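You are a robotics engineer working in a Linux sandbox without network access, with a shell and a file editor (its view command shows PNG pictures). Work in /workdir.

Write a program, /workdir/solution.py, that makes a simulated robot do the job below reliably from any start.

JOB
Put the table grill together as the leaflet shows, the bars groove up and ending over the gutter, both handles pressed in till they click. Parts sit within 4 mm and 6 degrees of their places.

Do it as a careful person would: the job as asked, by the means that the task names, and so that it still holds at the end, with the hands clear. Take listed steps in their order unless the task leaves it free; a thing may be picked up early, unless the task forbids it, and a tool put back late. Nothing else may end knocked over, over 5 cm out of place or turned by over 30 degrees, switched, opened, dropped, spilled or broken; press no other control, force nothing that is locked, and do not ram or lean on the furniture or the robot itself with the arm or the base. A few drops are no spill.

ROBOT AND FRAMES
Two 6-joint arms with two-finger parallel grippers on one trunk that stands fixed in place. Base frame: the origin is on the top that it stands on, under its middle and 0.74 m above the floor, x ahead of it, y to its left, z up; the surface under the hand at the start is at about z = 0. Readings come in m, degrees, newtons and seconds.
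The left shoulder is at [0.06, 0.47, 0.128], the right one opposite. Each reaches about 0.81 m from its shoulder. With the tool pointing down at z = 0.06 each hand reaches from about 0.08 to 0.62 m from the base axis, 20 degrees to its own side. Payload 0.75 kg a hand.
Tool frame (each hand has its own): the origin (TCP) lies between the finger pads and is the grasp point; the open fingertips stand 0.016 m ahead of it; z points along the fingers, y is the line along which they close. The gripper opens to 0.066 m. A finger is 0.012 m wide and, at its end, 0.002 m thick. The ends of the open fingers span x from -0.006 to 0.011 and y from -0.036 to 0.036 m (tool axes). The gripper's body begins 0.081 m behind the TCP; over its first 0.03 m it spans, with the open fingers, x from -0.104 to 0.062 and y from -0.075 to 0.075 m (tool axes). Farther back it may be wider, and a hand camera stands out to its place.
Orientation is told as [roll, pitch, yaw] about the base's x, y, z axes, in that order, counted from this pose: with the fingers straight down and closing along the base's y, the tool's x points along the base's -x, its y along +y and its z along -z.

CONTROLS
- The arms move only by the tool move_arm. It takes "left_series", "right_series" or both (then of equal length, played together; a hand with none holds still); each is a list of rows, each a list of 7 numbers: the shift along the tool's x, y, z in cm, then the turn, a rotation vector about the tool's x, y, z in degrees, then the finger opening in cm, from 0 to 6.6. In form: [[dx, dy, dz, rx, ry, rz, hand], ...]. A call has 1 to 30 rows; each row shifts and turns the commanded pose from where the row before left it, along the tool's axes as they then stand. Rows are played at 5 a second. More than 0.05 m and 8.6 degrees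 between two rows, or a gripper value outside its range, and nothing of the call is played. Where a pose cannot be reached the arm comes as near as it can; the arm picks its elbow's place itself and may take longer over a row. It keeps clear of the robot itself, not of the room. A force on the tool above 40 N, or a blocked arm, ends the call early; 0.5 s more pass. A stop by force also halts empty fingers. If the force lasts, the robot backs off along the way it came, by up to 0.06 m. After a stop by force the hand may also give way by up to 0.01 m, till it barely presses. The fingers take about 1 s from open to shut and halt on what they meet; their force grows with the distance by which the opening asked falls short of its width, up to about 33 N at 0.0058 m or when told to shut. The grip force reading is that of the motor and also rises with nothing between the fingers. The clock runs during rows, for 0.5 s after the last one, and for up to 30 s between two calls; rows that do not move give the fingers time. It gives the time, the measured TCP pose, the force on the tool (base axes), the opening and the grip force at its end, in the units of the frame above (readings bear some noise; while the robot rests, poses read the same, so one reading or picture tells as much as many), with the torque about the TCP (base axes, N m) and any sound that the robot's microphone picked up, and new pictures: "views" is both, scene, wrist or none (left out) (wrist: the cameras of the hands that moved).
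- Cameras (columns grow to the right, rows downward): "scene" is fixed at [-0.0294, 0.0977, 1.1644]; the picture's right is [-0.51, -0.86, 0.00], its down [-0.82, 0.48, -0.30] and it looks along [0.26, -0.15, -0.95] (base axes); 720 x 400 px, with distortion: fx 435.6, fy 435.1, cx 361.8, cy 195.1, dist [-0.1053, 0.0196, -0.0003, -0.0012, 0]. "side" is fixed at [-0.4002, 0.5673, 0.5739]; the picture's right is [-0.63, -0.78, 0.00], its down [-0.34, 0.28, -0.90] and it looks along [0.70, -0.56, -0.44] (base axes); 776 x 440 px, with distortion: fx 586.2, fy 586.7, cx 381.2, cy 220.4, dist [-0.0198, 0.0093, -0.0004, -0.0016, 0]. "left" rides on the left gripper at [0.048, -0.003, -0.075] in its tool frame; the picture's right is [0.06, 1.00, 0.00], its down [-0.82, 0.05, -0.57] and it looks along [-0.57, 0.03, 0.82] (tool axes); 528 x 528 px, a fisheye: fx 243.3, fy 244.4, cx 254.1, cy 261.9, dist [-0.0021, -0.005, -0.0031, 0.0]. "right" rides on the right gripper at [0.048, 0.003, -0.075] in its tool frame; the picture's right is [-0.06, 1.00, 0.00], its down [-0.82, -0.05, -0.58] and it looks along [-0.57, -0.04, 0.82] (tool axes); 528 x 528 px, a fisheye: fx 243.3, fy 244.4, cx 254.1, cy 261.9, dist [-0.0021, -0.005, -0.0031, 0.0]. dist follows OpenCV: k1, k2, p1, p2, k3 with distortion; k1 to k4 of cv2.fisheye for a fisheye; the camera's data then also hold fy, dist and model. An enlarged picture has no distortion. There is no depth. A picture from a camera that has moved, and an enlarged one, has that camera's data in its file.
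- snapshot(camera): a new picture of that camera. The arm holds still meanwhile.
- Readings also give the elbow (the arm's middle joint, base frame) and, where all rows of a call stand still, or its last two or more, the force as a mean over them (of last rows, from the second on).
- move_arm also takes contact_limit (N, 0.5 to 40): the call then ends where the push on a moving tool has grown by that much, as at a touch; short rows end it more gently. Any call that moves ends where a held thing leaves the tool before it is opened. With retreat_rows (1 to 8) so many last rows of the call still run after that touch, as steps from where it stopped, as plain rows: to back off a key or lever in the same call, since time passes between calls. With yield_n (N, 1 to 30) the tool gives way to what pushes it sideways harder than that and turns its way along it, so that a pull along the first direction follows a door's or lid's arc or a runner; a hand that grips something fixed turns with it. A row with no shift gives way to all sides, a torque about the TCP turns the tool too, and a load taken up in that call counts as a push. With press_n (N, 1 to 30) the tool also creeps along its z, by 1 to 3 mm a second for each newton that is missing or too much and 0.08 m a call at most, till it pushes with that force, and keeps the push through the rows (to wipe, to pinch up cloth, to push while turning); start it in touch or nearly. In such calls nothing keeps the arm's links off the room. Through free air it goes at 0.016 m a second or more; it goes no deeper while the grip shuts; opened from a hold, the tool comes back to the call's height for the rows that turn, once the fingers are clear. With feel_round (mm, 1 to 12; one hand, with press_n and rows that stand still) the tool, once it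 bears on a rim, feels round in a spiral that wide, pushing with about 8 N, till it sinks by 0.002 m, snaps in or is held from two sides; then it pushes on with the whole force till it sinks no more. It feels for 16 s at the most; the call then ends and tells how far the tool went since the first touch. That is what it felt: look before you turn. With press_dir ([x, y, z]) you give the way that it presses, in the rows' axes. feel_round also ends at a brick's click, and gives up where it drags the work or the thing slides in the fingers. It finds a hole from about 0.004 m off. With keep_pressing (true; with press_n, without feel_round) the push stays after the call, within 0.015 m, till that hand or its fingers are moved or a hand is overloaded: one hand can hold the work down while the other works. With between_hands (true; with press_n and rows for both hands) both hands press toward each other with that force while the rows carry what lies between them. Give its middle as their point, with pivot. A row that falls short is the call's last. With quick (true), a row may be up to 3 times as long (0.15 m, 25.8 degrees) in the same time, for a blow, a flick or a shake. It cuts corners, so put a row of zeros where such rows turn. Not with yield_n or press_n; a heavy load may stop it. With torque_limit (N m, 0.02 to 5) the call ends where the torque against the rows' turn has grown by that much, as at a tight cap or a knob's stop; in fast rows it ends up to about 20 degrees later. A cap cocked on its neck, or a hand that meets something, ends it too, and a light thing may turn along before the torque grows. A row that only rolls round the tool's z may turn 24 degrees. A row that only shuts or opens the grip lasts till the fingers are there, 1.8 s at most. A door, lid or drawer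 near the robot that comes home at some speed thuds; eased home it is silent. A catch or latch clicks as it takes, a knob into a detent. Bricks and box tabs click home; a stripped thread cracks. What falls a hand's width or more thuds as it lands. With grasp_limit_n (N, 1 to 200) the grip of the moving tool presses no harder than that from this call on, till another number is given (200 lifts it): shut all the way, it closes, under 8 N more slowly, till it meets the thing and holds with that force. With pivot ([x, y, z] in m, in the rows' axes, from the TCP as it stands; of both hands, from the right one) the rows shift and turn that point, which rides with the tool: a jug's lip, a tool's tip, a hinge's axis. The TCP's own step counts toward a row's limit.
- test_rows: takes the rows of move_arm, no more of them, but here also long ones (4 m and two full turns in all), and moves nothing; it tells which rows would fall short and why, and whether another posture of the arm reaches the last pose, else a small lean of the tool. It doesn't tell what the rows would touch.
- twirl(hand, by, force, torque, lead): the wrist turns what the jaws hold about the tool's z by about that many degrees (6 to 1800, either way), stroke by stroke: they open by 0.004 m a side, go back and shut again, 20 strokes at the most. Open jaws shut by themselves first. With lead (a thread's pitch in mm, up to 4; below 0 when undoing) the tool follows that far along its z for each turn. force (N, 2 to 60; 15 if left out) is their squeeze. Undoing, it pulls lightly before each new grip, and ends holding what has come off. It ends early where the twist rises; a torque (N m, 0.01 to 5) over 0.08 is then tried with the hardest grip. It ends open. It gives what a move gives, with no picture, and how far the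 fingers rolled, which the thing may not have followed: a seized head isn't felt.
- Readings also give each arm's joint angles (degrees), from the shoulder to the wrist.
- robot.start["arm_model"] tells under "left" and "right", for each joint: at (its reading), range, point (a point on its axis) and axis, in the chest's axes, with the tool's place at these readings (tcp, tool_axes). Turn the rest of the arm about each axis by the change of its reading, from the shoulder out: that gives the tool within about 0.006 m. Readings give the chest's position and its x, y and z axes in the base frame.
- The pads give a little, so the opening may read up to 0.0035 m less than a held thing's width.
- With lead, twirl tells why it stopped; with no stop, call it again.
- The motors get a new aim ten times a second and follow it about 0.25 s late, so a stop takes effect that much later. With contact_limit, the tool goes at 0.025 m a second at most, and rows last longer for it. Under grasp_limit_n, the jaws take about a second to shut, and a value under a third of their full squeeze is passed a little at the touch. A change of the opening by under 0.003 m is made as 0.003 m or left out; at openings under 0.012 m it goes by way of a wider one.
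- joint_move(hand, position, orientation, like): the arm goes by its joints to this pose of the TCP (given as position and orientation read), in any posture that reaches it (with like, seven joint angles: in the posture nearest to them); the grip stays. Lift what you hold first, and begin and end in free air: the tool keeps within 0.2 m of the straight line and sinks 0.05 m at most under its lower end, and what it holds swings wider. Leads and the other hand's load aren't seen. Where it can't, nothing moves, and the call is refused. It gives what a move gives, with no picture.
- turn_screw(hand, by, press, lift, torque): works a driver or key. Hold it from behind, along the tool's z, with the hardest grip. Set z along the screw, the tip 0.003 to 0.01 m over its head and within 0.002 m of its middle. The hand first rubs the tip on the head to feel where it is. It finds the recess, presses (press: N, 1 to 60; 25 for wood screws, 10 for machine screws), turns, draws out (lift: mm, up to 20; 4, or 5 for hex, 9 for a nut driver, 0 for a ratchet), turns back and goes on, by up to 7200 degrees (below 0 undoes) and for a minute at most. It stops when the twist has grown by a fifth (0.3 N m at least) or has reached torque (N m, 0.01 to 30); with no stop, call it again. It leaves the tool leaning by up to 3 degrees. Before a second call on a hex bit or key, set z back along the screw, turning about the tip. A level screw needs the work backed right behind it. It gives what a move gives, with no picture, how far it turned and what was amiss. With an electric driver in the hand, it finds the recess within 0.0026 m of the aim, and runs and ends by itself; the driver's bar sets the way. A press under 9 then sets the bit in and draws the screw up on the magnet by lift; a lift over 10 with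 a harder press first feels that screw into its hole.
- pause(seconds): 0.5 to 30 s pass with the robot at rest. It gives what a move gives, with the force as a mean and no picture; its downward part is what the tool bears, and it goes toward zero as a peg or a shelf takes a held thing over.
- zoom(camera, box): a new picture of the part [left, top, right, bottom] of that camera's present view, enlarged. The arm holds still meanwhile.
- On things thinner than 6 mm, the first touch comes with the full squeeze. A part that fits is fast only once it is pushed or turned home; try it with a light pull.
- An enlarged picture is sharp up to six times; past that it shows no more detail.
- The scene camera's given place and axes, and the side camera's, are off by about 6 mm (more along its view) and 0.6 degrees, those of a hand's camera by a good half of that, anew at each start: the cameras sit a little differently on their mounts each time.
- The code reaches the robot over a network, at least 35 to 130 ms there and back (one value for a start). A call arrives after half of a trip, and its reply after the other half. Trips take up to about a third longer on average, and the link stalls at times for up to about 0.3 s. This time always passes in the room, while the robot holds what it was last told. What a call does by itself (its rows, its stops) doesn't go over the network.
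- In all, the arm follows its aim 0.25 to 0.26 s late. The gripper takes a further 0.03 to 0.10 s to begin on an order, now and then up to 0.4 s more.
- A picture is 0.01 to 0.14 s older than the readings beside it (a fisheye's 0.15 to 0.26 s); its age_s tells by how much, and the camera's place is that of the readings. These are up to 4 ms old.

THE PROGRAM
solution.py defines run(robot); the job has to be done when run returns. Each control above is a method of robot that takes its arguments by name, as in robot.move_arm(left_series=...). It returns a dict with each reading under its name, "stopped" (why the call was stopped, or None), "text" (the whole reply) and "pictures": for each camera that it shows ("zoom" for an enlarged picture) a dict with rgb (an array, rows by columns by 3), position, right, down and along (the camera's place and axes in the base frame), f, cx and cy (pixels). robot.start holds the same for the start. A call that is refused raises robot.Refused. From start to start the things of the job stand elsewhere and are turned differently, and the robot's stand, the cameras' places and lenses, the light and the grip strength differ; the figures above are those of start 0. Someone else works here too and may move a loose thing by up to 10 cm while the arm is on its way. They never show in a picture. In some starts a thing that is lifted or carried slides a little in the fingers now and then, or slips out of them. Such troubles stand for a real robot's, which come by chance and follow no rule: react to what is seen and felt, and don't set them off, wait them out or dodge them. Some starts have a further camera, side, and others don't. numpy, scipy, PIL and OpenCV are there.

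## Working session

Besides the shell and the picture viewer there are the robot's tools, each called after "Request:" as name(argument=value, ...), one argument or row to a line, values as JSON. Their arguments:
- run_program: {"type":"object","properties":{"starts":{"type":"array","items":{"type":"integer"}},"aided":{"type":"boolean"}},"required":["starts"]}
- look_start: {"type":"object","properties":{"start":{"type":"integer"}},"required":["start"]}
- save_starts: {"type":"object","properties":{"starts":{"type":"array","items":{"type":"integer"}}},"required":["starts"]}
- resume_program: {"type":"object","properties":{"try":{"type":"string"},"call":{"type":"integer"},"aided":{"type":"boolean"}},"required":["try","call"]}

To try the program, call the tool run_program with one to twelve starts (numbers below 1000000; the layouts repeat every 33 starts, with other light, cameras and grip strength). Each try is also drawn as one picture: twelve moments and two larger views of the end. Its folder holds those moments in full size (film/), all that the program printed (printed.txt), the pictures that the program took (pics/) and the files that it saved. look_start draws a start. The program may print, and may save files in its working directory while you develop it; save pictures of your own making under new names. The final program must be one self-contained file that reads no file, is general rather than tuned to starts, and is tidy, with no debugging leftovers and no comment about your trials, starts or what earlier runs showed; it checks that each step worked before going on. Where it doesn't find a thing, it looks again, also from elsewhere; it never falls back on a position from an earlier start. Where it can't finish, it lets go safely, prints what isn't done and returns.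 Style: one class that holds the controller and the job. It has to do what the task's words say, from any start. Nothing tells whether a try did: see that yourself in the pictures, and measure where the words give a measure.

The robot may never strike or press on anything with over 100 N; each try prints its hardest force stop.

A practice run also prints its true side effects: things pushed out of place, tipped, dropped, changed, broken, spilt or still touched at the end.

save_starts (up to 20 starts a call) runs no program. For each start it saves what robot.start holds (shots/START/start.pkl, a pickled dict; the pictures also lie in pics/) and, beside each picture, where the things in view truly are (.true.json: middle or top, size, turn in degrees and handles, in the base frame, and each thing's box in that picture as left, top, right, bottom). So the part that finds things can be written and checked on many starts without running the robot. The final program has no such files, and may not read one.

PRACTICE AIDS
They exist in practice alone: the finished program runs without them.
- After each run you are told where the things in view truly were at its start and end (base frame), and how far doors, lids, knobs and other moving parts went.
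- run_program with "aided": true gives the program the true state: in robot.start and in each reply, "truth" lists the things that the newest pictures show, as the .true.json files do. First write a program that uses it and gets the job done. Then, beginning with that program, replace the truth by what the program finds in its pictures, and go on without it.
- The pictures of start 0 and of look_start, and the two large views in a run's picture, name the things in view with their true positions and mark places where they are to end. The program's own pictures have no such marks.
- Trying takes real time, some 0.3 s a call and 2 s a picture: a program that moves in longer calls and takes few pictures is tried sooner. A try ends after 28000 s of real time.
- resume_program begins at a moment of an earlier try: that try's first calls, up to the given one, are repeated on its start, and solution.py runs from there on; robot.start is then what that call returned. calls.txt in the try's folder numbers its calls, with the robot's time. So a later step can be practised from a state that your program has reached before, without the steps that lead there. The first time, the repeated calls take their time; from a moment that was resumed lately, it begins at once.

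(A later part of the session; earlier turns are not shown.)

```bash
cd /workdir; cat src/a_geom.py src/b_parts.py
```

```text
"""Puts the table grill together as its leaflet shows.

The scene camera finds the parts by their edges and colours. The hand cameras then measure each part on the table, in
the fingers and at its seat against the firebox, on which both arms are calibrated as the work goes on.
"""
import collections
import contextlib
import functools
import itertools
import re
from types import SimpleNamespace as Record

import cv2
import numpy as np
from scipy.linalg import block_diag
from scipy.spatial import ConvexHull
from scipy.spatial.transform import Rotation

MM = 1e-3
DEG = np.pi / 180
UP = np.array([0.0, 0.0, 1.0])
inv = np.linalg.inv
norm = np.linalg.norm


# ---------------------------------------------------------------- poses

def turn(vector):
    """Rotation matrix of a rotation vector."""
    return cv2.Rodrigues(np.asarray(vector, float))[0]


def turn_of(matrix):
    """Rotation vector of a rotation matrix."""
    return Rotation.from_matrix(matrix).as_rotvec()


def pose(position=(0, 0, 0), axes=np.eye(3)):
    """One pose, or as many as there are positions or axes."""
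    T = np.zeros(max(np.shape(position)[:-1], axes.shape[:-2]) + (4, 4))
    T[..., :3, :3], T[..., :3, 3], T[..., 3, 3] = axes, position, 1
    return T


def spin(x=0.0, y=0.0, z=0.0):
    """Pose that only turns, by a rotation vector in degrees."""
    return pose(axes=turn(np.array([x, y, z]) * DEG))


def apply(T, points):
    return points @ T[:3, :3].T + T[:3, 3]


def nudged(T, twist):
    """T shifted by twist[:3] and turned about its own origin by twist[3:], both in outer axes."""
    return pose(T[:3, 3] + twist[:3], turn(twist[3:]) @ T[:3, :3])


def twist_between(A, B):
    """The twist with nudged(A, twist) == B."""
    return np.r_[B[:3, 3] - A[:3, 3], turn_of(B[:3, :3] @ A[:3, :3].T)]


def shifted(T, shift):
    return pose(T[:3, 3] + shift, T[:3, :3])


def level(T):
    """The upright pose on the table under T whose x points the same way."""
    return pose([T[0, 3], T[1, 3], 0], turn(UP * np.arctan2(T[1, 0], T[0, 0])))


def spread(shift_mm, turn_deg, axes=np.eye(3)):
    """Covariance of a twist from its deviations along the given axes."""
    deviations = np.r_[np.ones(3) * shift_mm * MM, np.ones(3) * turn_deg * DEG]
    B = np.kron(np.eye(2), axes)
    return B @ np.diag(deviations ** 2) @ B.T


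def lever(arm):
    """Matrix that carries a twist from one point to the point `arm` away from it."""
    L = np.eye(6)
    L[:3, 3:] = np.cross(np.eye(3), arm).T
    return L


# ---------------------------------------------------------------- shapes (given in mm)

def box(x, y, z):
    return np.array(list(itertools.product(x, y, z)), float)


def prism(outline, axis, ends):
    return np.array([np.insert(np.asarray(p, float), axis, e) for p in outline for e in ends])


def circle(centre, radius, sides=20):
    angles = np.arange(sides) * 2 * np.pi / sides
    return np.column_stack([np.cos(angles), np.sin(angles)]) * radius + centre


def tray(x, y, z, wall, floor):
    """Open box with half-lengths x and y."""
    rise = (z[0] + floor, z[1])
    return ([box((-x, x), (-y, y), (z[0], rise[0]))]
            + [box((s * x, s * (x - wall)), (wall - y, y - wall), rise) for s in (-1, 1)]
            + [box((-x, x), (s * y, s * (y - wall)), rise) for s in (-1, 1)])


def depth_inside(shape, points):
    """How deep each point lies in the shape; negative outside."""
    batches = np.array_split(points.reshape(-1, 3), points.size // 9000 + 1)
    depths = [-np.maximum.reduceat(batch @ shape.planes[:, :3].T + shape.planes[:, 3], shape.first, axis=1).min(1)
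              for batch in batches]
    return np.concatenate(depths).reshape(points.shape[:-1])


def make_shape(solids, rings=(), step=10.0, rounding=0.0):
    """Union of convex solids, with its edges cut into short pieces. Rings are drawn on its upward faces."""
    planes, first, pieces = [], [], []

    def add_edge(a, b, one, other):
        count = max(1, round(norm(b - a) / (step * MM)))
        for k in range(count):
            pieces.append([a + (b - a) * (k + 0.5) / count, (b - a) / count / 2, one, other])

    for corners in solids:
        hull = ConvexHull(corners * MM)
        first.append(sum(map(len, planes)))
        planes.append(np.unique(hull.equations.round(7), axis=0))
        for face, neighbours in enumerate(hull.neighbors):
            for k, other in enumerate(neighbours):
                normals = hull.equations[[face, other], :3]
                if face < other and normals[0] @ normals[1] < 0.9999:
                    add_edge(*hull.points[np.delete(hull.simplices[face], k)], *normals)
    shape = Record(planes=np.vstack(planes), first=np.array(first), corners=np.vstack(solids) * MM,
                   solids=[corners * MM for corners in solids], rounding=rounding * MM)
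    mid, half, one, other = np.array(pieces).transpose(1, 0, 2)
    across = np.cross(half / norm(half, axis=1)[:, None], one)
    angles = (np.arange(24) + 0.5) * np.pi / 12
    around = mid + 0.2 * MM * (np.cos(angles)[:, None, None] * one + np.sin(angles)[:, None, None] * across)
    filled = (depth_inside(shape, around) > 0).sum(0)
    smooth = (one * other).sum(1) > 0.9
    real = (filled < 21) & ((filled != 12) | smooth)
    real &= ~np.triu(norm(mid[:, None] - mid, axis=2) < 0.3 * MM, 1).any(0)
    pieces = [piece for piece, keep in zip(pieces, real) if keep]
    for centre, radius, height in rings:
        outline = np.insert(circle(centre, radius, 12 if radius > 8 else 8), 2, height, axis=1) * MM
        middle = outline.mean(0)
        for a, b in zip(outline, np.roll(outline, 1, 0)):
            bulge = radius * MM / norm((a + b) / 2 - middle)
            pieces.append([middle + ((a + b) / 2 - middle) * (1 + 2 * bulge) / 3, (b - a) / 2, UP, UP])
    shape.mid, shape.half, shape.one, shape.other = np.array(pieces).transpose(1, 0, 2)
    bend = (shape.one * shape.other).sum(1)
    shape.smooth = (bend > 0.9) & (bend < 0.9999)
    shape.low, shape.high = shape.corners.min(0), shape.corners.max(0)
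    return shape


def hidden_by(shape, eye, points):
    """Which points the shape hides from the eye (all in the shape's frame)."""
    hidden = np.zeros(len(points), bool)
    rays = points - eye
    with np.errstate(divide="ignore", invalid="ignore"):
        a, b = (shape.low - eye) / rays, (shape.high - eye) / rays
        enter, leave = np.minimum(a, b).max(1), np.maximum(a, b).min(1)
        near = np.flatnonzero((enter < leave) & (enter < 1) & (leave > 0))
        height = shape.planes[:, :3] @ eye + shape.planes[:, 3] + 0.15 * MM
        slope = rays[near] @ shape.planes[:, :3].T
        cross = -height / slope
    if len(near):
        enter = np.maximum.reduceat(np.where(slope < 0, cross, 0), shape.first, axis=1)
        leave = np.minimum.reduceat(np.where(slope >= 0, cross, 1), shape.first, axis=1)
        hidden[near] = ((enter > 0) & (enter < np.minimum(leave, 1))).any(1)
    return hidden


# ---------------------------------------------------------------- pictures

def make_view(picture):
    """A picture, slightly smoothed, with its camera's nominal pose and lens."""
    u, _, vt = np.linalg.svd(np.column_stack([picture["right"], picture["down"], picture["along"]]))
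    rgb = np.asarray(picture["rgb"], np.float32)
    return Record(image=cv2.GaussianBlur(rgb + 16, (0, 0), 0.6),
                  T=pose(picture["position"], u @ vt), f=np.array([picture["f"], picture.get("fy", picture["f"])]),
                  centre=np.array([picture["cx"], picture["cy"]]), dist=picture.get("dist"),
                  fisheye=picture.get("model") == "fisheye", size=np.array(rgb.shape[1::-1]), explained=None)


def project(view, points):
    """Pixels of points given in the camera's frame."""
    xy, z = points[..., :2], points[..., 2:]
    if view.fisheye:
        r = norm(xy, axis=-1, keepdims=True) + 1e-12
        angle = np.minimum(np.arctan2(r, z), 1.6)
        xy = xy / r * angle * np.polyval([*view.dist[::-1], 1], angle ** 2)
    else:
        xy = xy / np.maximum(z, 1e-3)
        if view.dist is not None:
            k1, k2, p1, p2, k3 = view.dist
            xy = np.clip(xy, -1.5, 1.5)
            r2 = (xy ** 2).sum(-1, keepdims=True)
            slant = np.array([p2, p1])
            xy = xy * (np.polyval([k3, k2, k1, 1], r2) + 2 * (xy @ slant)[..., None]) + slant * r2
    return xy * view.f + view.centre


def in_view(view, pixels, margin=4):
    inside = ((pixels > margin) & (pixels < view.size - 1 - margin)).all(-1)
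    if view.fisheye:
        inside &= norm(pixels - view.centre, axis=-1) < view.size[0] / 2 - margin
    return inside


def sample(image, pixels):
    pixels = pixels.astype(np.float32)
    return cv2.remap(image, pixels[..., 0], pixels[..., 1], cv2.INTER_LINEAR, borderMode=cv2.BORDER_REPLICATE)


def visible_edges(view, camera, shape, T, blockers=()):
    """Indices of the shape's edge pieces that the camera sees; blockers are further (shape, pose) pairs."""
    eye = apply(inv(T), camera[:3, 3])
    rays = eye - shape.mid
    facing = (rays * shape.one).sum(1) > 0, (rays * shape.other).sum(1) > 0
    seen = np.where(shape.smooth, facing[0] ^ facing[1], facing[0] | facing[1])
    seen &= in_view(view, project(view, apply(inv(camera) @ T, shape.mid)))
    index = np.flatnonzero(seen)
    for blocker, B in [(shape, T), *blockers]:
        into = inv(B) @ T
        ends = np.vstack([shape.mid[index] + k * shape.half[index] for k in (-0.7, 0.7)])
        hidden = hidden_by(blocker, apply(into, eye), apply(into, ends))
        index = index[~hidden.reshape(2, -1).any(0)]
    return index


def edge_motion(view, camera, mid, half, origin):
    """Where model pieces lie in the picture, and how they move across it with a twist of the model about origin."""
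    into = inv(camera)
    centre = project(view, apply(into, mid))
    along = (project(view, apply(into, mid + half)) - project(view, apply(into, mid - half))) / 2
    length = norm(along, axis=1) + 1e-9
    normal = along[:, ::-1] * [1, -1] / length[:, None]
    push = np.column_stack([((project(view, apply(into, mid + e * 1e-5)) - centre) * normal).sum(1)
                            for e in np.eye(3)]) / 1e-5
    return centre, along, normal, np.hstack([push, np.cross(mid - origin, push)]), np.minimum(length / 4, 1)


def doubled(runs):
    """Unit vectors at twice the angles of lines in a picture: the same whichever way along a line one goes."""
    angles = 2 * np.arctan2(runs[:, 1], runs[:, 0])
    return np.column_stack([np.cos(angles), np.sin(angles)])


def measure_edges(view, camera, mid, half, origin, covariance, most=5):
    """Offsets and strengths of picture edges across each model piece, as far out as the pose's covariance asks."""
    centre, along, normal, jacobian, weight = edge_motion(view, camera, mid, half, origin)
    reach = np.clip(3 * np.sqrt(((jacobian @ covariance) * jacobian).sum(1)) + 2.5, 0, 70)
    steps = np.arange(-int(reach.max()) - 3, int(reach.max()) + 4)
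    line = centre[:, None] + normal[:, None] * steps[:, None]
    profile = np.mean([sample(view.image, line + k * along[:, None]) for k in np.linspace(-0.8, 0.8, 7)], axis=0)
    rise = (profile[:, 2:] - profile[:, :-2]) / 2
    slope, contrast = norm(rise, axis=2), norm(rise / profile[:, 1:-1], axis=2)[:, 1:-1]
    before, here, after = slope[:, :-2], slope[:, 1:-1], slope[:, 2:]
    offsets = steps[2:-2] + 0.5 * (after - before) / np.maximum(2 * here - before - after, 1e-6)
    peak = (here >= before) & (here > after) & (np.abs(offsets) < reach[:, None]) & in_view(view, line[:, 2:-2], 2)
    strength = np.where(peak, contrast ** 2 / (contrast ** 2 + 0.03 ** 2), 0)
    if view.explained is not None:
        strength *= 1 - 0.7 * ((sample(view.explained, line[:, 2:-2]) * doubled(along)[:, None]).sum(-1) > 0.9)
    order = np.argsort(-np.where(peak, contrast * np.exp(-(offsets / reach[:, None]) ** 2), 0), axis=1)[:, :most]
    strength = np.take_along_axis(strength, order, 1)
    offsets = np.where(strength > 0, np.take_along_axis(offsets, order, 1), 0)
    return Record(jacobian=jacobian, offsets=offsets, strength=strength, weight=weight)


def agree(found, twists, blur):
    """For each twist and piece: how well a found edge lies under the piece, and that edge's offset."""
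    miss = found.offsets - (twists @ found.jacobian.T)[..., None]
    fit = found.strength * np.exp(-0.5 * (miss / blur) ** 2)
    return fit.max(-1), (fit * found.offsets).sum(-1) / (fit.sum(-1) + 1e-12)


def solve_edges(found, mean, covariance, search, tries, rng):
    """The twist that lays most pieces on found edges, under a Gaussian prior; and its information matrix."""
    J, prior = found.jacobian, inv(covariance)
    width = max(np.sqrt(((J @ search) * J).sum(1).mean()), 0.8)
    twists = rng.multivariate_normal(np.zeros(len(mean)), search, 8 * tries, method="cholesky")
    twists[0] = 0
    blurs = np.geomspace(np.clip(width / 3, 0.9, 6), 0.7, 9)
    for k, blur in enumerate(blurs):
        fit, target = agree(found, twists, blur)
        merit = 0.6 * fit @ found.weight - 0.5 * (((twists - mean) @ prior) * (twists - mean)).sum(1)
        keep = np.argsort(-merit)[:tries if k < 6 else 4]
        trust = 0.6 * found.weight * fit[keep] / (fit[keep] + 0.3) / blur ** 2
        information = (trust[:, None] * J.T) @ J
        twists = np.linalg.solve(information + prior, ((trust * target[keep]) @ J + prior @ mean)[..., None])[..., 0]
    return twists[0], information[0]


def seen_pieces(sight, shape, T):
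    """Middles and half-lengths, in outer axes, of the shape's edge pieces that a sight takes in."""
    index = visible_edges(sight.view, sight.camera, shape, T, sight.blockers)
    mid, half, one, other = (v[index] for v in (shape.mid, shape.half, shape.one, shape.other))
    if shape.rounding:
        rays = apply(inv(T), sight.camera[:3, 3]) - mid
        outline = (((rays * one).sum(1) > 0) ^ ((rays * other).sum(1) > 0))[:, None]
        out = np.where(outline, np.cross(rays, half), one + other)
        out *= np.sign((out * (one + other)).sum(1, keepdims=True)) / norm(out, axis=1, keepdims=True)
        mid = mid + shape.rounding * (out - one - other)
    return apply(T, mid), half @ T[:3, :3].T


def explain(sight, solids):
    """Marks the edges of known (shape, pose) pairs in a sight's picture, so that they tell little for other things."""
    marks = sight.view.explained = np.zeros((*sight.view.size[::-1], 2), np.float32)
    for shape, T in solids:
        mid, half = seen_pieces(sight, shape, T)
        a, b = (project(sight.view, apply(inv(sight.camera), mid + s * half)) for s in (-1, 1))
        for line, mark in zip(np.rint(np.stack([a, b], 1)).astype(np.int32), doubled(b - a)):
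            cv2.polylines(marks, [line], False, mark.tolist(), 4)


def fit_pose(sights, shape, T, covariance, tries=48):
    """Fits the shape's pose to sights, starting from T with this covariance.

    A sight holds a view, its camera's pose, the doubt in that pose (or None) and what blocks the view. Gives the
    pose, what the pictures tell about it, and the share of the pieces that lie on edges: in all, in each sight, and
    (as firmness) in the direction of shift where it is least.
    """
    rng, blocks = np.random.default_rng(0), [covariance]
    mixes = np.tile(np.eye(6, 6 + 6 * sum(sight.doubt is not None for sight in sights)), (len(sights), 1, 1))
    for sight, mix in zip(sights, mixes):
        if sight.doubt is not None:
            mix[:, 6 * len(blocks):6 * len(blocks) + 6] = np.eye(6)
            from_camera = lever((T - sight.camera)[:3, 3])
            blocks.append(from_camera @ sight.doubt @ from_camera.T)
    prior = search = block_diag(*blocks)
    state = np.zeros(len(prior))
    result = Record(T=T, information=np.zeros((6, 6)), support=0.0, each=np.zeros(len(sights)), count=0, firmness=0.0)
    for count in (tries, max(tries // 2, 1), 1):
        batches = []
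        for number, (sight, mix) in enumerate(zip(sights, mixes)):
            apparent = nudged(T, mix @ state)
            mid, half = seen_pieces(sight, shape, apparent)
            if len(mid):
                batch = measure_edges(sight.view, sight.camera, mid, half, apparent[:3, 3], mix @ search @ mix.T)
                batch.jacobian, batch.sight = batch.jacobian @ mix, np.full(len(mid), number)
                batches.append(batch)
        if not batches:
            return result
        found = Record(**{name: np.concatenate([getattr(b, name) for b in batches]) for name in vars(batches[0])})
        change, information = solve_edges(found, -state, prior, search, count, rng)
        state, search = state + change, inv(inv(prior) + information / 30)
        fit = agree(found, change, 0.9)[0]
        held, every = (np.bincount(found.sight, w, len(sights)) for w in (fit * found.weight, found.weight))
        push = found.jacobian[:, :2] / (norm(found.jacobian[:, :3], axis=1)[:, None] + 1e-9)
        shares = np.linalg.solve((push.T * found.weight) @ push + 0.5 * np.eye(2), (push.T * fit * found.weight) @ push)
        result = Record(T=nudged(T, state[:6]), information=information[:6, :6], count=every.sum(),
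                        support=held.sum() / (every.sum() + 1e-9), each=(held + 1.5) / (every + 3),
                        firmness=np.linalg.eigvals(shares).real.min())
    return result
# ---------------------------------------------------------------- the grill's parts and their stands (mm)

NOTCHES = (-95, -57, -19, 19, 57, 95)
SIDES = (-1, 1)


def firebox_shape():
    """Its origin is on the table under the body's middle; the gutter's side is -y, the cup's end +x."""
    solids = tray(125, 80, (28, 92), 3, 4)
    solids += [box((-101, 101), (-9.3, 9.3), (32, 36)), prism(circle((96, -104), 22, 24), 2, (18, 28.7))]
    rings = [((96, -104), 18.6, 28.7)]
    for s in SIDES:
        solids += [box((s * 125, s * 143), (-40, 40), (64, 88)),
                   box((s * 101, s * 105), (-61.5, 61.5), (32, 38)),
                   box((-105, 105), (s * 61.5, s * 65.5), (32, 38)),
                   box((s * 42, s * 58), (-80, -117), (62.6, 65.7)),
                   box((s * 42, s * 58), (-114, -117), (65.7, 73.7)),
                   box((s * 42, s * 58), (-80, -85), (65.7, 73.7))]
        for t, top, floor in ((1, 101, 83), (-1, 96, 78)):
            rings.append(((s * 134, t * 28), 3.2, 88))
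            for u in SIDES:
                post = [(t * 55 + u * y, z) for y, z in ((2.5, 50), (6.5, 50), (6.5, top), (4.5, top), (2.5, top - 4))]
                solids.append(prism(post, 0, (s * 115, s * 122)))
            solids.append(box((s * 115, s * 122), (t * 52.5, t * 57.5), (floor - 6, floor)))
            hip = box((s * 100, s * 118), (t * 55, t * 73), (28,))
            solids.append(np.vstack([hip, hip + [s * 8, t * 8, -28]]))
    return make_shape(solids, rings)


def bar_shape():
    solids = []
    for s in SIDES:
        solids += [prism([(0, 0), (s * 12, 10.4), (s * 10.5, 11.3), (0, 2)], 0, (-95, 95)),
                   prism([(s * 12, 10.4), (s * 12, 18), (s * 10.5, 18), (s * 10.5, 11.3)], 0, (-95, 95))]
    return make_shape(solids)


def comb(half_length, height, depth, ends, chamfer=0):
    """A strip with six notches."""
    low = height - depth
    solids = [prism([(a, 0), (b, 0), (b, low), (b - 12.5, height), (a + 12.5, height), (a, low)], 1, ends)
              for a, b in zip(NOTCHES, NOTCHES[1:])]
    for s in SIDES:
        outline = [(95, 0), (half_length - chamfer, 0), (half_length, chamfer), (half_length, height),
                   (107.5, height), (95, low)]
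        solids.append(prism([(s * x, z) for x, z in outline], 1, ends))
    return solids


def handle_shape():
    """Its origin is the middle of the grip; the pegs point along -z."""
    solids = [np.vstack([prism(circle((0, 0), 9.2), 0, (-36.7, 36.7)), prism(circle((0, 0), 7), 0, (-40, 40))])]
    for s in SIDES:
        centre = (s * 28, 0)
        peg = np.vstack([prism(circle(centre, 3, 16), 2, (-5, -58.8)), prism(circle(centre, 1.7, 16), 2, (-62.3,))])
        solids += [peg, prism(circle(centre, 6, 16), 2, (-42.3, -38.3))]
    return make_shape(solids, step=7)


def rail_rack_shape():
    solids = [box((-100, 100), (-40, 40), (0, 5))]
    solids += [box((s * 72, s * 88), y, (5, 15.5)) for s in SIDES for y in ((-40, -27.8), (-22.2, 22.2), (27.8, 40))]
    return make_shape(solids)


SHAPES = {
    "firebox": firebox_shape(),
    "brick": make_shape([box((-100, 100), (-25, 25), (0, 20))], rounding=1.3),
    "pan": make_shape(tray(119.5, 45.5, (0, 19), 1.8, 1.8)),
    "cup": make_shape([prism(circle((0, 0), 18, 24), 2, (0, 34))], [((0, 0), 16.5, 34)]),
    "gutter": make_shape(tray(110, 13.3, (0, 18), 1.5, 1.5)),
    "rail": make_shape(comb(121, 30, 11.15, (-2, 2), 3)),
    "bar": bar_shape(),
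    "handle": handle_shape(),
    "rail rack": rail_rack_shape(),
    "bar rack": make_shape(comb(122, 21, 11.15, (-60, -50)) + comb(122, 21, 11.15, (50, 60))
                           + [box((-8, 8), (-50, 50), (0, 5))]),
    "block": make_shape([box((-45, 45), (-50, 50), (0, 24))],
                        [((s * 28, t * 33), 3.4, 24) for s in SIDES for t in SIDES]),
    "leaflet": make_shape([prism([(0, 0), (3, 0), (152, 257), (149, 257)], 1, (-215, 215))], step=20),
}
```

Request:
run_program(
  starts=[66,70,100,101,102,104,105,106,107,108,111,117],
  aided=true,
)

```text
start 66: the program ran to its end; ended at 1424 s after 749 calls; force stops 0; side effects: none; picture: runs/041_start66/film.png
truly, at the start (base frame, m): grill firebox middle [0.232, -0.052, 0.051], turned 10.0 degrees; fire brick middle [0.289, -0.236, 0.01], turned -3.0 degrees; fire brick middle [0.167, -0.317, 0.01], turned 0.0 degrees; ember pan middle [0.338, -0.515, 0.01], turned -50.0 degrees; grease cup middle [0.438, -0.044, 0.017], turned 95.0 degrees; grease gutter middle [0.557, -0.311, 0.009], turned -108.0 degrees; notched rail middle [0.46, 0.25, 0.02], turned -90.0 degrees; notched rail middle [0.546, 0.283, 0.015], turned -74.0 degrees; grooved grill bar middle [0.438, 0.437, 0.009], turned -89.0 degrees; grooved grill bar middle [0.315, 0.307, 0.019], turned -90.0 degrees; grooved grill bar middle [0.315, 0.269, 0.019], turned -90.0 degrees; grooved grill bar middle [0.315, 0.231, 0.019], turned -90.0 degrees; grooved grill bar middle [0.315, 0.193, 0.019], turned -90.0 degrees; grooved grill bar middle [0.315, 0.155, 0.019], turned -90.0 degrees; wooden grill handle middle [0.522, 0.06, 0.007], turned 81.0 degrees; wooden grill handle middle [0.584, -0.125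, 0.011], turned -119.0 degrees
truly, at the end (base frame, m): grill firebox middle [0.232, -0.052, 0.051], turned 10.0 degrees; fire brick middle [0.234, -0.064, 0.042], turned 10.0 degrees; fire brick middle [0.221, 0.005, 0.042], turned 10.0 degrees; ember pan middle [0.228, -0.029, 0.062], turned 9.0 degrees; grease cup middle [0.34, -0.116, 0.039], turned 104.0 degrees; grease gutter middle [0.243, -0.128, 0.075], turned -170.0 degrees; notched rail middle [0.237, -0.083, 0.093], turned 10.0 degrees; notched rail middle [0.219, 0.025, 0.098], turned -170.0 degrees; grooved grill bar middle [0.136, -0.054, 0.108], turned -171.0 degrees; grooved grill bar middle [0.323, -0.022, 0.108], turned -171.0 degrees; grooved grill bar middle [0.285, -0.028, 0.108], turned -171.0 degrees; grooved grill bar middle [0.248, -0.034, 0.108], turned 9.0 degrees; grooved grill bar middle [0.21, -0.039, 0.108], turned 9.0 degrees; grooved grill bar middle [0.173, -0.047, 0.108], turned 9.0 degrees; wooden grill handle middle [0.36, -0.007, 0.104], turned 10.0 degrees; wooden grill handle middle [0.096, -0.052, 0.104], turned -171.0 degrees
[]

start 70: the program ran to its end; ended at 1670 s after 845 calls; force stops 0; side effects: none; picture: runs/041_start70/film.png
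truly, at the start (base frame, m): grill firebox middle [0.33, 0.029, 0.051], turned -88.0 degrees; fire brick middle [0.34, -0.19, 0.01], turned 3.0 degrees; fire brick middle [0.337, -0.284, 0.01], turned -12.0 degrees; ember pan middle [0.358, -0.478, 0.01], turned 69.0 degrees; grease cup middle [0.58, -0.268, 0.017], turned 99.0 degrees; grease gutter middle [0.5, -0.196, 0.009], turned 92.0 degrees; notched rail middle [0.46, 0.3, 0.02], turned -90.0 degrees; notched rail middle [0.549, 0.313, 0.015], turned -99.0 degrees; grooved grill bar middle [0.347, 0.448, 0.007], turned -48.0 degrees; grooved grill bar middle [0.315, 0.357, 0.019], turned -90.0 degrees; grooved grill bar middle [0.315, 0.319, 0.019], turned -90.0 degrees; grooved grill bar middle [0.315, 0.281, 0.019], turned -90.0 degrees; grooved grill bar middle [0.315, 0.243, 0.019], turned -90.0 degrees; grooved grill bar middle [0.315, 0.205, 0.019], turned -90.0 degrees; wooden grill handle middle [0.525, 0.043, 0.04], turned -90.0 degrees; wooden grill handle middle [0.548, 0.131, 0.007], turned 19.0 degrees
truly, at the end (base frame, m): grill firebox middle [0.33, 0.029, 0.051], turned -88.0 degrees; fire brick middle [0.387, 0.03, 0.042], turned 92.0 degrees; fire brick middle [0.318, 0.03, 0.042], turned 92.0 degrees; ember pan middle [0.353, 0.03, 0.062], turned -88.0 degrees; grease cup middle [0.251, -0.068, 0.039], turned 133.0 degrees; grease gutter middle [0.255, 0.026, 0.075], turned -88.0 degrees; notched rail middle [0.297, 0.028, 0.093], turned 92.0 degrees; notched rail middle [0.407, 0.031, 0.098], turned -88.0 degrees; grooved grill bar middle [0.348, -0.066, 0.108], turned -88.0 degrees; grooved grill bar middle [0.341, 0.124, 0.108], turned -88.0 degrees; grooved grill bar middle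 [0.343, 0.086, 0.108], turned 92.0 degrees; grooved grill bar middle [0.344, 0.048, 0.108], turned 92.0 degrees; grooved grill bar middle [0.344, 0.01, 0.108], turned 92.0 degrees; grooved grill bar middle [0.347, -0.028, 0.108], turned -88.0 degrees; wooden grill handle middle [0.356, -0.104, 0.104], turned -88.0 degrees; wooden grill handle middle [0.349, 0.164, 0.104], turned 92.0 degrees
[]

start 100: the program ran to its end; ended at 1551 s after 802 calls; force stops 0; side effects: none; picture: runs/041_start100/film.png
truly, at the start (base frame, m): grill firebox middle [0.311, 0.049, 0.051], turned 178.0 degrees; fire brick middle [0.188, -0.161, 0.01], turned -10.0 degrees; fire brick middle [0.416, -0.264, 0.01], turned -91.0 degrees; ember pan middle [0.256, -0.384, 0.01], turned 78.0 degrees; grease cup middle [0.592, -0.317, 0.017], turned -88.0 degrees; grease gutter middle [0.516, -0.212, 0.009], turned -89.0 degrees; notched rail middle [0.442, 0.314, 0.015], turned -90.0 degrees; notched rail middle [0.51, 0.3, 0.02], turned -90.0 degrees; grooved grill bar middle [0.315, 0.395, 0.019], turned -90.0 degrees; grooved grill bar middle [0.315, 0.357, 0.019], turned -90.0 degrees; grooved grill bar middle [0.315, 0.319, 0.019], turned -90.0 degrees; grooved grill bar middle [0.615, 0.361, 0.009], turned 16.0 degrees; grooved grill bar middle [0.315, 0.243, 0.019], turned -90.0 degrees; grooved grill bar middle [0.315, 0.205, 0.019], turned -90.0 degrees; wooden grill handle middle [0.525, 0.043, 0.04], turned -90.0 degrees; wooden grill handle middle [0.536, 0.103, 0.007], turned -154.0 degrees
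truly, at the end (base frame, m): grill firebox middle [0.311, 0.049, 0.051], turned 178.0 degrees; fire brick middle [0.309, -0.008, 0.042], turned 178.0 degrees; fire brick middle [0.31, 0.061, 0.042], turned 178.0 degrees; ember pan middle [0.311, 0.025, 0.062], turned -2.0 degrees; grease cup middle [0.218, 0.133, 0.039], turned -44.0 degrees; grease gutter middle [0.314, 0.124, 0.075], turned -2.0 degrees; notched rail middle [0.309, -0.028, 0.098], turned 178.0 degrees; notched rail middle [0.312, 0.082, 0.093], turned -2.0 degrees; grooved grill bar middle [0.216, 0.038, 0.108], turned 178.0 degrees; grooved grill bar middle [0.292, 0.034, 0.108], turned -2.0 degrees; grooved grill bar middle [0.254, 0.036, 0.108], turned -2.0 degrees; grooved grill bar middle [0.405, 0.03, 0.108], turned -2.0 degrees; grooved grill bar middle [0.33, 0.033, 0.108], turned 178.0 degrees; grooved grill bar middle [0.368, 0.033, 0.108], turned -2.0 degrees; wooden grill handle middle [0.444, 0.022, 0.104], turned -2.0 degrees; wooden grill handle middle [0.176, 0.031, 0.104], turned 178.0 degrees
[]

start 101: the program ran to its end; ended at 1561 s after 764 calls; force stops 0; side effects: none; picture: runs/041_start101/film.png
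truly, at the start (base frame, m): grill firebox middle [0.267, 0.077, 0.051], turned -178.0 degrees; fire brick middle [0.383, -0.112, 0.01], turned 2.0 degrees; fire brick middle [0.307, -0.185, 0.01], turned 2.0 degrees; ember pan middle [0.179, -0.295, 0.01], turned -178.0 degrees; grease cup middle [0.48, 0.019, 0.017], turned -44.0 degrees; grease gutter middle [0.48, -0.297, 0.009], turned -176.0 degrees; notched rail middle [0.426, 0.392, 0.002], turned -90.0 degrees; notched rail middle [0.51, 0.4, 0.02], turned -90.0 degrees; grooved grill bar middle [0.259, 0.59, 0.009], turned -163.0 degrees; grooved grill bar middle [0.315, 0.457, 0.019], turned -90.0 degrees; grooved grill bar middle [0.315, 0.419, 0.019], turned -90.0 degrees; grooved grill bar middle [0.571, 0.363, 0.009], turned 15.0 degrees; grooved grill bar middle [0.315, 0.343, 0.019], turned -90.0 degrees; grooved grill bar middle [0.315, 0.305, 0.019], turned -90.0 degrees; wooden grill handle middle [0.525, 0.231, 0.007], turned 91.0 degrees; wooden grill handle middle [0.555, 0.021, 0.007], turned 177.0 degrees
truly, at the end (base frame, m): grill firebox middle [0.267, 0.076, 0.051], turned -178.0 degrees; fire brick middle [0.266, 0.088, 0.042], turned 2.0 degrees; fire brick middle [0.269, 0.018, 0.042], turned -178.0 degrees; ember pan middle [0.266, 0.055, 0.062], turned 2.0 degrees; grease cup middle [0.168, 0.154, 0.039], turned 3.0 degrees; grease gutter middle [0.265, 0.151, 0.075], turned 2.0 degrees; notched rail middle [0.266, 0.109, 0.093], turned -178.0 degrees; notched rail middle [0.268, -0.002, 0.098], turned 2.0 degrees; grooved grill bar middle [0.248, 0.06, 0.108], turned -179.0 degrees; grooved grill bar middle [0.324, 0.06, 0.108], turned 1.0 degrees; grooved grill bar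 middle [0.286, 0.06, 0.108], turned -179.0 degrees; grooved grill bar middle [0.362, 0.062, 0.108], turned -179.0 degrees; grooved grill bar middle [0.21, 0.058, 0.108], turned -179.0 degrees; grooved grill bar middle [0.172, 0.056, 0.108], turned -179.0 degrees; wooden grill handle middle [0.401, 0.057, 0.104], turned 1.0 degrees; wooden grill handle middle [0.133, 0.05, 0.104], turned 1.0 degrees
[]

start 102: the program ran to its end; ended at 4637 s after 2230 calls; force stops 0; side effects: none; picture: runs/041_start102/film.png
truly, at the start (base frame, m): grill firebox middle [0.2, 0.061, 0.051], turned -97.0 degrees; fire brick middle [0.299, -0.15, 0.01], turned 1.0 degrees; fire brick middle [0.317, -0.253, 0.01], turned 9.0 degrees; ember pan middle [0.313, -0.42, 0.01], turned 20.0 degrees; grease cup middle [0.589, -0.034, 0.017], turned 95.0 degrees; grease gutter middle [0.495, -0.168, 0.009], turned -108.0 degrees; notched rail middle [0.438, 0.342, 0.015], turned -89.0 degrees; notched rail middle [0.51, 0.35, 0.02], turned -90.0 degrees; grooved grill bar middle [0.315, 0.445, 0.019], turned -90.0 degrees; grooved grill bar middle [0.326, 0.569, 0.009], turned -89.0 degrees; grooved grill bar middle [0.315, 0.369, 0.019], turned -90.0 degrees; grooved grill bar middle [0.315, 0.331, 0.019], turned -90.0 degrees; grooved grill bar middle [0.315, 0.293, 0.019], turned -90.0 degrees; grooved grill bar middle [0.315, 0.255, 0.019], turned -90.0 degrees; wooden grill handle middle [0.384, 0.135, 0.007], turned -170.0 degrees; wooden grill handle middle [0.568, 0.202, 0.007], turned 167.0 degrees
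truly, at the end (base frame, m): grill firebox middle [0.2, 0.061, 0.051], turned -97.0 degrees; fire brick middle [0.301, -0.153, 0.01], turned 1.0 degrees; fire brick middle [-0.002, 0.254, 0.01], turned -157.0 degrees; ember pan middle [0.313, -0.42, 0.01], turned 20.0 degrees; grease cup middle [0.589, -0.034, 0.017], turned 95.0 degrees; grease gutter middle [0.495, -0.168, 0.009], turned -108.0 degrees; notched rail middle [0.438, 0.342, 0.015], turned -89.0 degrees; notched rail middle [0.51, 0.35, 0.02], turned -90.0 degrees; grooved grill bar middle [0.315, 0.445, 0.019], turned -90.0 degrees; grooved grill bar middle [0.326, 0.569, 0.009], turned -89.0 degrees; grooved grill bar middle [0.315, 0.369, 0.019], turned -90.0 degrees; grooved grill bar middle [0.315, 0.331, 0.019], turned -90.0 degrees; grooved grill bar middle [0.315, 0.293, 0.019], turned -90.0 degrees; grooved grill bar middle [0.315, 0.255, 0.019], turned -90.0 degrees; wooden grill handle middle [0.384, 0.135, 0.007], turned -170.0 degrees; wooden grill handle middle [0.568, 0.202, 0.007], turned 167.0 degrees
['brick 1', 'brick 2', 'ember pan', 'grease cup', 'gutter', 'upper rail', 'lower rail', 'bar 1', 'bar 2', 'bar 3', 'bar 4', 'bar 5', 'bar 6', 'handle 1', 'handle 2']

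start 104: the program ran to its end; ended at 1439 s after 762 calls; force stops 0; side effects: none; picture: runs/041_start104/film.png
truly, at the start (base frame, m): grill firebox middle [0.339, -0.1, 0.051], turned -95.0 degrees; fire brick middle [0.287, -0.298, 0.01], turned -3.0 degrees; fire brick middle [0.32, -0.382, 0.01], turned 0.0 degrees; ember pan middle [0.323, -0.518, 0.01], turned -19.0 degrees; grease cup middle [0.523, -0.453, 0.017], turned 19.0 degrees; grease gutter middle [0.533, -0.299, 0.009], turned -81.0 degrees; notched rail middle [0.46, 0.2, 0.02], turned -90.0 degrees; notched rail middle [0.51, 0.2, 0.02], turned -90.0 degrees; grooved grill bar middle [0.315, 0.295, 0.019], turned -90.0 degrees; grooved grill bar middle [0.262, 0.39, 0.009], turned 85.0 degrees; grooved grill bar middle [0.315, 0.219, 0.019], turned -90.0 degrees; grooved grill bar middle [0.315, 0.181, 0.019], turned -90.0 degrees; grooved grill bar middle [0.315, 0.143, 0.019], turned -90.0 degrees; grooved grill bar middle [0.655, 0.249, 0.009], turned 23.0 degrees; wooden grill handle middle [0.552, -0.005, 0.007], turned -175.0 degrees; wooden grill handle middle [0.567, -0.202, 0.007], turned -91.0 degrees
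truly, at the end (base frame, m): grill firebox middle [0.339, -0.1, 0.051], turned -95.0 degrees; fire brick middle [0.396, -0.106, 0.042], turned -95.0 degrees; fire brick middle [0.327, -0.097, 0.042], turned 85.0 degrees; ember pan middle [0.36, -0.102, 0.062], turned 85.0 degrees; grease cup middle [0.25, -0.189, 0.039], turned 15.0 degrees; grease gutter middle [0.263, -0.092, 0.075], turned 85.0 degrees; notched rail middle [0.417, -0.106, 0.098], turned -95.0 degrees; notched rail middle [0.307, -0.096, 0.093], turned -95.0 degrees; grooved grill bar middle [0.363, -0.006, 0.108], turned 85.0 degrees; grooved grill bar middle [0.359, -0.043, 0.108], turned -95.0 degrees; grooved grill bar middle [0.35, -0.157, 0.108], turned -95.0 degrees; grooved grill bar middle [0.353, -0.119, 0.108], turned -95.0 degrees; grooved grill bar middle [0.354, -0.081, 0.108], turned -95.0 degrees; grooved grill bar middle [0.348, -0.195, 0.108], turned -95.0 degrees; wooden grill handle middle [0.35, -0.235, 0.104], turned 85.0 degrees; wooden grill handle middle [0.372, 0.032, 0.104], turned 85.0 degrees
[]

start 105: the program ran to its end; ended at 1408 s after 729 calls; force stops 0; side effects: none; picture: runs/041_start105/film.png
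truly, at the start (base frame, m): grill firebox middle [0.349, 0.102, 0.051], turned -85.0 degrees; fire brick middle [0.32, -0.1, 0.01], turned 0.0 degrees; fire brick middle [0.371, -0.179, 0.01], turned 0.0 degrees; ember pan middle [0.281, -0.335, 0.01], turned -1.0 degrees; grease cup middle [0.609, -0.169, 0.017], turned -54.0 degrees; grease gutter middle [0.543, -0.139, 0.009], turned -87.0 degrees; notched rail middle [0.46, 0.4, 0.02], turned -90.0 degrees; notched rail middle [0.564, 0.385, 0.015], turned -83.0 degrees; grooved grill bar middle [0.315, 0.495, 0.019], turned -90.0 degrees; grooved grill bar middle [0.315, 0.457, 0.019], turned -90.0 degrees; grooved grill bar middle [0.315, 0.419, 0.019], turned -90.0 degrees; grooved grill bar middle [0.315, 0.381, 0.019], turned -90.0 degrees; grooved grill bar middle [0.315, 0.343, 0.019], turned -90.0 degrees; grooved grill bar middle [0.315, 0.305, 0.019], turned -90.0 degrees; wooden grill handle middle [0.526, 0.011, 0.007], turned -13.0 degrees; wooden grill handle middle [0.525, 0.21, 0.007], turned -86.0 degrees
truly, at the end (base frame, m): grill firebox middle [0.349, 0.102, 0.051], turned -85.0 degrees; fire brick middle [0.406, 0.107, 0.042], turned -85.0 degrees; fire brick middle [0.337, 0.099, 0.042], turned -85.0 degrees; ember pan middle [0.374, 0.105, 0.062], turned -85.0 degrees; grease cup middle [0.275, -0.001, 0.039], turned -20.0 degrees; grease gutter middle [0.274, 0.095, 0.075], turned -85.0 degrees; notched rail middle [0.316, 0.098, 0.093], turned 95.0 degrees; notched rail middle [0.426, 0.108, 0.098], turned 95.0 degrees; grooved grill bar middle [0.361, 0.159, 0.108], turned 95.0 degrees; grooved grill bar middle [0.356, 0.197, 0.108], turned -85.0 degrees; grooved grill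 bar middle [0.362, 0.121, 0.108], turned 95.0 degrees; grooved grill bar middle [0.368, 0.045, 0.108], turned 95.0 degrees; grooved grill bar middle [0.365, 0.083, 0.108], turned 95.0 degrees; grooved grill bar middle [0.372, 0.008, 0.108], turned -85.0 degrees; wooden grill handle middle [0.383, -0.03, 0.104], turned -85.0 degrees; wooden grill handle middle [0.36, 0.237, 0.104], turned 95.0 degrees
[]

start 106: the program ran to its end; ended at 1576 s after 815 calls; force stops 0; side effects: none; picture: runs/041_start106/film.png
truly, at the start (base frame, m): grill firebox middle [0.233, 0.093, 0.051], turned -16.0 degrees; fire brick middle [0.321, -0.091, 0.01], turned 0.0 degrees; fire brick middle [0.24, -0.193, 0.01], turned 10.0 degrees; ember pan middle [0.291, -0.379, 0.01], turned -165.0 degrees; grease cup middle [0.469, -0.064, 0.017], turned 74.0 degrees; grease gutter middle [0.502, -0.216, 0.009], turned -64.0 degrees; notched rail middle [0.46, 0.4, 0.02], turned -90.0 degrees; notched rail middle [0.51, 0.4, 0.02], turned -90.0 degrees; grooved grill bar middle [0.388, 0.618, 0.009], turned -56.0 degrees; grooved grill bar middle [0.315, 0.457, 0.019], turned -90.0 degrees; grooved grill bar middle [0.315, 0.419, 0.019], turned -90.0 degrees; grooved grill bar middle [0.315, 0.381, 0.019], turned -90.0 degrees; grooved grill bar middle [0.315, 0.343, 0.019], turned -90.0 degrees; grooved grill bar middle [0.569, 0.35, 0.009], turned 5.0 degrees; wooden grill handle middle [0.565, -0.011, 0.007], turned 12.0 degrees; wooden grill handle middle [0.459, 0.226, 0.007], turned 170.0 degrees
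truly, at the end (base frame, m): grill firebox middle [0.233, 0.094, 0.051], turned -17.0 degrees; fire brick middle [0.23, 0.082, 0.042], turned 163.0 degrees; fire brick middle [0.25, 0.148, 0.042], turned -17.0 degrees; ember pan middle [0.24, 0.116, 0.062], turned 163.0 degrees; grease cup middle [0.302, -0.012, 0.039], turned 176.0 degrees; grease gutter middle [0.21, 0.022, 0.075], turned 163.0 degrees; notched rail middle [0.255, 0.167, 0.098], turned 163.0 degrees; notched rail middle [0.223, 0.062, 0.093], turned 163.0 degrees; grooved grill bar middle [0.183, 0.124, 0.108], turned -17.0 degrees; grooved grill bar middle [0.329, 0.082, 0.108], turned 163.0 degrees; grooved grill bar middle [0.292, 0.093, 0.108], turned 163.0 degrees; grooved grill bar middle [0.256, 0.102, 0.108], turned 163.0 degrees; grooved grill bar middle [0.219, 0.113, 0.108], turned 163.0 degrees; grooved grill bar middle [0.146, 0.135, 0.108], turned -17.0 degrees; wooden grill handle middle [0.368, 0.077, 0.104], turned -16.0 degrees; wooden grill handle middle [0.111, 0.154, 0.104], turned 164.0 degrees
[]

start 107: the program ran to its end; ended at 1714 s after 866 calls; force stops 0; side effects: none; picture: runs/041_start107/film.png
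truly, at the start (base frame, m): grill firebox middle [0.233, 0.04, 0.051], turned -86.0 degrees; fire brick middle [0.27, -0.15, 0.01], turned 0.0 degrees; fire brick middle [0.148, -0.224, 0.01], turned -4.0 degrees; ember pan middle [0.299, -0.377, 0.01], turned -161.0 degrees; grease cup middle [0.662, -0.119, 0.017], turned 37.0 degrees; grease gutter middle [0.497, -0.194, 0.009], turned -92.0 degrees; notched rail middle [0.4, 0.362, 0.02], turned -84.0 degrees; notched rail middle [0.487, 0.366, 0.015], turned -85.0 degrees; grooved grill bar middle [0.239, 0.526, 0.007], turned -115.0 degrees; grooved grill bar middle [0.265, 0.407, 0.019], turned -90.0 degrees; grooved grill bar middle [0.265, 0.369, 0.019], turned -90.0 degrees; grooved grill bar middle [0.265, 0.331, 0.019], turned -90.0 degrees; grooved grill bar middle [0.265, 0.293, 0.019], turned -90.0 degrees; grooved grill bar middle [0.265, 0.255, 0.019], turned -90.0 degrees; wooden grill handle middle [0.414, 0.144, 0.007], turned -130.0 degrees; wooden grill handle middle [0.432, -0.026, 0.007], turned 162.0 degrees
truly, at the end (base frame, m): grill firebox middle [0.233, 0.04, 0.051], turned -86.0 degrees; fire brick middle [0.291, 0.042, 0.042], turned -86.0 degrees; fire brick middle [0.22, 0.04, 0.042], turned -86.0 degrees; ember pan middle [0.257, 0.042, 0.062], turned -87.0 degrees; grease cup middle [0.158, -0.062, 0.039], turned 24.0 degrees; grease gutter middle [0.157, 0.036, 0.075], turned 93.0 degrees; notched rail middle [0.201, 0.038, 0.093], turned -86.0 degrees; notched rail middle [0.31, 0.045, 0.098], turned -86.0 degrees; grooved grill bar middle [0.254, -0.054, 0.108], turned -86.0 degrees; grooved grill bar middle [0.252, -0.016, 0.108], turned -86.0 degrees; grooved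 grill bar middle [0.25, 0.022, 0.108], turned 94.0 degrees; grooved grill bar middle [0.247, 0.06, 0.108], turned -86.0 degrees; grooved grill bar middle [0.243, 0.136, 0.108], turned -86.0 degrees; grooved grill bar middle [0.243, 0.098, 0.108], turned -86.0 degrees; wooden grill handle middle [0.265, -0.093, 0.104], turned 94.0 degrees; wooden grill handle middle [0.247, 0.175, 0.104], turned 94.0 degrees
[]

start 108: the program ran to its end; ended at 1790 s after 870 calls; force stops 0; side effects: none; picture: runs/041_start108/film.png
truly, at the start (base frame, m): grill firebox middle [0.299, 0.013, 0.051], turned 171.0 degrees; fire brick middle [0.215, -0.205, 0.01], turned 2.0 degrees; fire brick middle [0.324, -0.294, 0.01], turned 0.0 degrees; ember pan middle [0.389, -0.408, 0.01], turned -9.0 degrees; grease cup middle [0.443, -0.186, 0.017], turned -148.0 degrees; grease gutter middle [0.555, -0.179, 0.009], turned 106.0 degrees; notched rail middle [0.44, 0.287, 0.015], turned -89.0 degrees; notched rail middle [0.51, 0.3, 0.02], turned -90.0 degrees; grooved grill bar middle [0.453, 0.504, 0.009], turned -66.0 degrees; grooved grill bar middle [0.315, 0.357, 0.019], turned -90.0 degrees; grooved grill bar middle [0.315, 0.319, 0.019], turned -90.0 degrees; grooved grill bar middle [0.315, 0.281, 0.019], turned -90.0 degrees; grooved grill bar middle [0.315, 0.243, 0.019], turned -90.0 degrees; grooved grill bar middle [0.315, 0.205, 0.019], turned -90.0 degrees; wooden grill handle middle [0.613, 0.237, 0.008], turned -80.0 degrees; wooden grill handle middle [0.575, 0.373, 0.007], turned -93.0 degrees
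truly, at the end (base frame, m): grill firebox middle [0.298, 0.008, 0.051], turned 171.0 degrees; fire brick middle [0.29, -0.049, 0.042], turned -9.0 degrees; fire brick middle [0.299, 0.02, 0.042], turned -9.0 degrees; ember pan middle [0.293, -0.015, 0.062], turned -9.0 degrees; grease cup middle [0.215, 0.103, 0.039], turned -32.0 degrees; grease gutter middle [0.311, 0.083, 0.075], turned 171.0 degrees; notched rail middle [0.303, 0.04, 0.093], turned -9.0 degrees; notched rail middle [0.286, -0.069, 0.098], turned -9.0 degrees; grooved grill bar middle [0.202, 0.008, 0.108], turned -9.0 degrees; grooved grill bar middle [0.314, -0.011, 0.108], turned -9.0 degrees; grooved grill bar middle [0.352, -0.017, 0.108], turned -9.0 degrees; grooved grill bar middle [0.39, -0.022, 0.108], turned 171.0 degrees; grooved grill bar middle [0.24, 0.002, 0.108], turned -9.0 degrees; grooved grill bar middle [0.277, -0.004, 0.108], turned -9.0 degrees; wooden grill handle middle [0.427, -0.035, 0.104], turned 171.0 degrees; wooden grill handle middle [0.162, 0.007, 0.104], turned 172.0 degrees
[]

start 111: the program ran to its end; ended at 1458 s after 740 calls; force stops 0; side effects: none; picture: runs/041_start111/film.png
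truly, at the start (base frame, m): grill firebox middle [0.266, 0.028, 0.051], turned 1.0 degrees; fire brick middle [0.36, -0.161, 0.01], turned 0.0 degrees; fire brick middle [0.286, -0.235, 0.01], turned -3.0 degrees; ember pan middle [0.411, -0.418, 0.01], turned -78.0 degrees; grease cup middle [0.553, -0.041, 0.017], turned 38.0 degrees; grease gutter middle [0.544, -0.228, 0.009], turned -85.0 degrees; notched rail middle [0.433, 0.376, 0.015], turned -93.0 degrees; notched rail middle [0.51, 0.35, 0.02], turned -90.0 degrees; grooved grill bar middle [0.592, 0.41, 0.009], turned 16.0 degrees; grooved grill bar middle [0.226, 0.489, 0.009], turned 146.0 degrees; grooved grill bar middle [0.315, 0.369, 0.019], turned -90.0 degrees; grooved grill bar middle [0.315, 0.331, 0.019], turned -90.0 degrees; grooved grill bar middle [0.422, 0.175, 0.009], turned 92.0 degrees; grooved grill bar middle [0.315, 0.255, 0.019], turned -90.0 degrees; wooden grill handle middle [0.525, 0.093, 0.04], turned -90.0 degrees; wooden grill handle middle [0.6, 0.072, 0.016], turned 180.0 degrees
truly, at the end (base frame, m): grill firebox middle [0.266, 0.028, 0.051], turned 1.0 degrees; fire brick middle [0.263, 0.085, 0.042], turned 1.0 degrees; fire brick middle [0.267, 0.016, 0.042], turned 1.0 degrees; ember pan middle [0.267, 0.051, 0.062], turned 1.0 degrees; grease cup middle [0.363, -0.052, 0.039], turned 130.0 degrees; grease gutter middle [0.268, -0.048, 0.075], turned -179.0 degrees; notched rail middle [0.264, 0.105, 0.098], turned -179.0 degrees; notched rail middle [0.265, -0.005, 0.093], turned -179.0 degrees; grooved grill bar middle [0.208, 0.04, 0.108], turned -179.0 degrees; grooved grill bar middle [0.284, 0.043, 0.108], turned -179.0 degrees; grooved grill bar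 middle [0.36, 0.044, 0.108], turned 1.0 degrees; grooved grill bar middle [0.322, 0.044, 0.108], turned -179.0 degrees; grooved grill bar middle [0.246, 0.042, 0.108], turned 1.0 degrees; grooved grill bar middle [0.17, 0.041, 0.108], turned -179.0 degrees; wooden grill handle middle [0.131, 0.048, 0.104], turned -179.0 degrees; wooden grill handle middle [0.399, 0.053, 0.104], turned 2.0 degrees
[]

start 117: the program ran to its end; ended at 1552 s after 771 calls; force stops 0; side effects: none; picture: runs/041_start117/film.png
truly, at the start (base frame, m): grill firebox middle [0.267, -0.047, 0.051], turned 180.0 degrees; fire brick middle [0.242, -0.247, 0.01], turned 157.0 degrees; fire brick middle [0.292, -0.389, 0.01], turned -19.0 degrees; ember pan middle [0.292, -0.52, 0.01], turned -6.0 degrees; grease cup middle [0.516, -0.2, 0.017], turned -43.0 degrees; grease gutter middle [0.505, -0.362, 0.009], turned -110.0 degrees; notched rail middle [0.46, 0.2, 0.02], turned -90.0 degrees; notched rail middle [0.509, 0.216, 0.02], turned -90.0 degrees; grooved grill bar middle [0.3, 0.414, 0.009], turned -95.0 degrees; grooved grill bar middle [0.315, 0.257, 0.019], turned -90.0 degrees; grooved grill bar middle [0.315, 0.219, 0.019], turned -90.0 degrees; grooved grill bar middle [0.315, 0.181, 0.019], turned -90.0 degrees; grooved grill bar middle [0.315, 0.143, 0.019], turned -90.0 degrees; grooved grill bar middle [0.315, 0.105, 0.019], turned -90.0 degrees; wooden grill handle middle [0.576, 0.194, 0.007], turned 114.0 degrees; wooden grill handle middle [0.505, -0.007, 0.007], turned -85.0 degrees
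truly, at the end (base frame, m): grill firebox middle [0.267, -0.047, 0.051], turned 180.0 degrees; fire brick middle [0.267, -0.034, 0.042], turned 180.0 degrees; fire brick middle [0.266, -0.104, 0.042], turned 0.0 degrees; ember pan middle [0.267, -0.069, 0.062], turned -1.0 degrees; grease cup middle [0.172, 0.035, 0.039], turned -58.0 degrees; grease gutter middle [0.267, 0.031, 0.075], turned 0.0 degrees; notched rail middle [0.266, -0.124, 0.098], turned 0.0 degrees; notched rail middle [0.267, -0.014, 0.093], turned 0.0 degrees; grooved grill bar middle [0.362, -0.063, 0.108], turned 0.0 degrees; grooved grill bar middle [0.286, -0.061, 0.108], turned 0.0 degrees; grooved grill bar middle [0.248, -0.061, 0.108], turned 0.0 degrees; grooved grill bar middle [0.172, -0.06, 0.108], turned 180.0 degrees; grooved grill bar middle [0.21, -0.061, 0.108], turned 180.0 degrees; grooved grill bar middle [0.324, -0.062, 0.108], turned 180.0 degrees; wooden grill handle middle [0.133, -0.068, 0.104], turned 0.0 degrees; wooden grill handle middle [0.401, -0.07, 0.104], turned 0.0 degrees
[]
```

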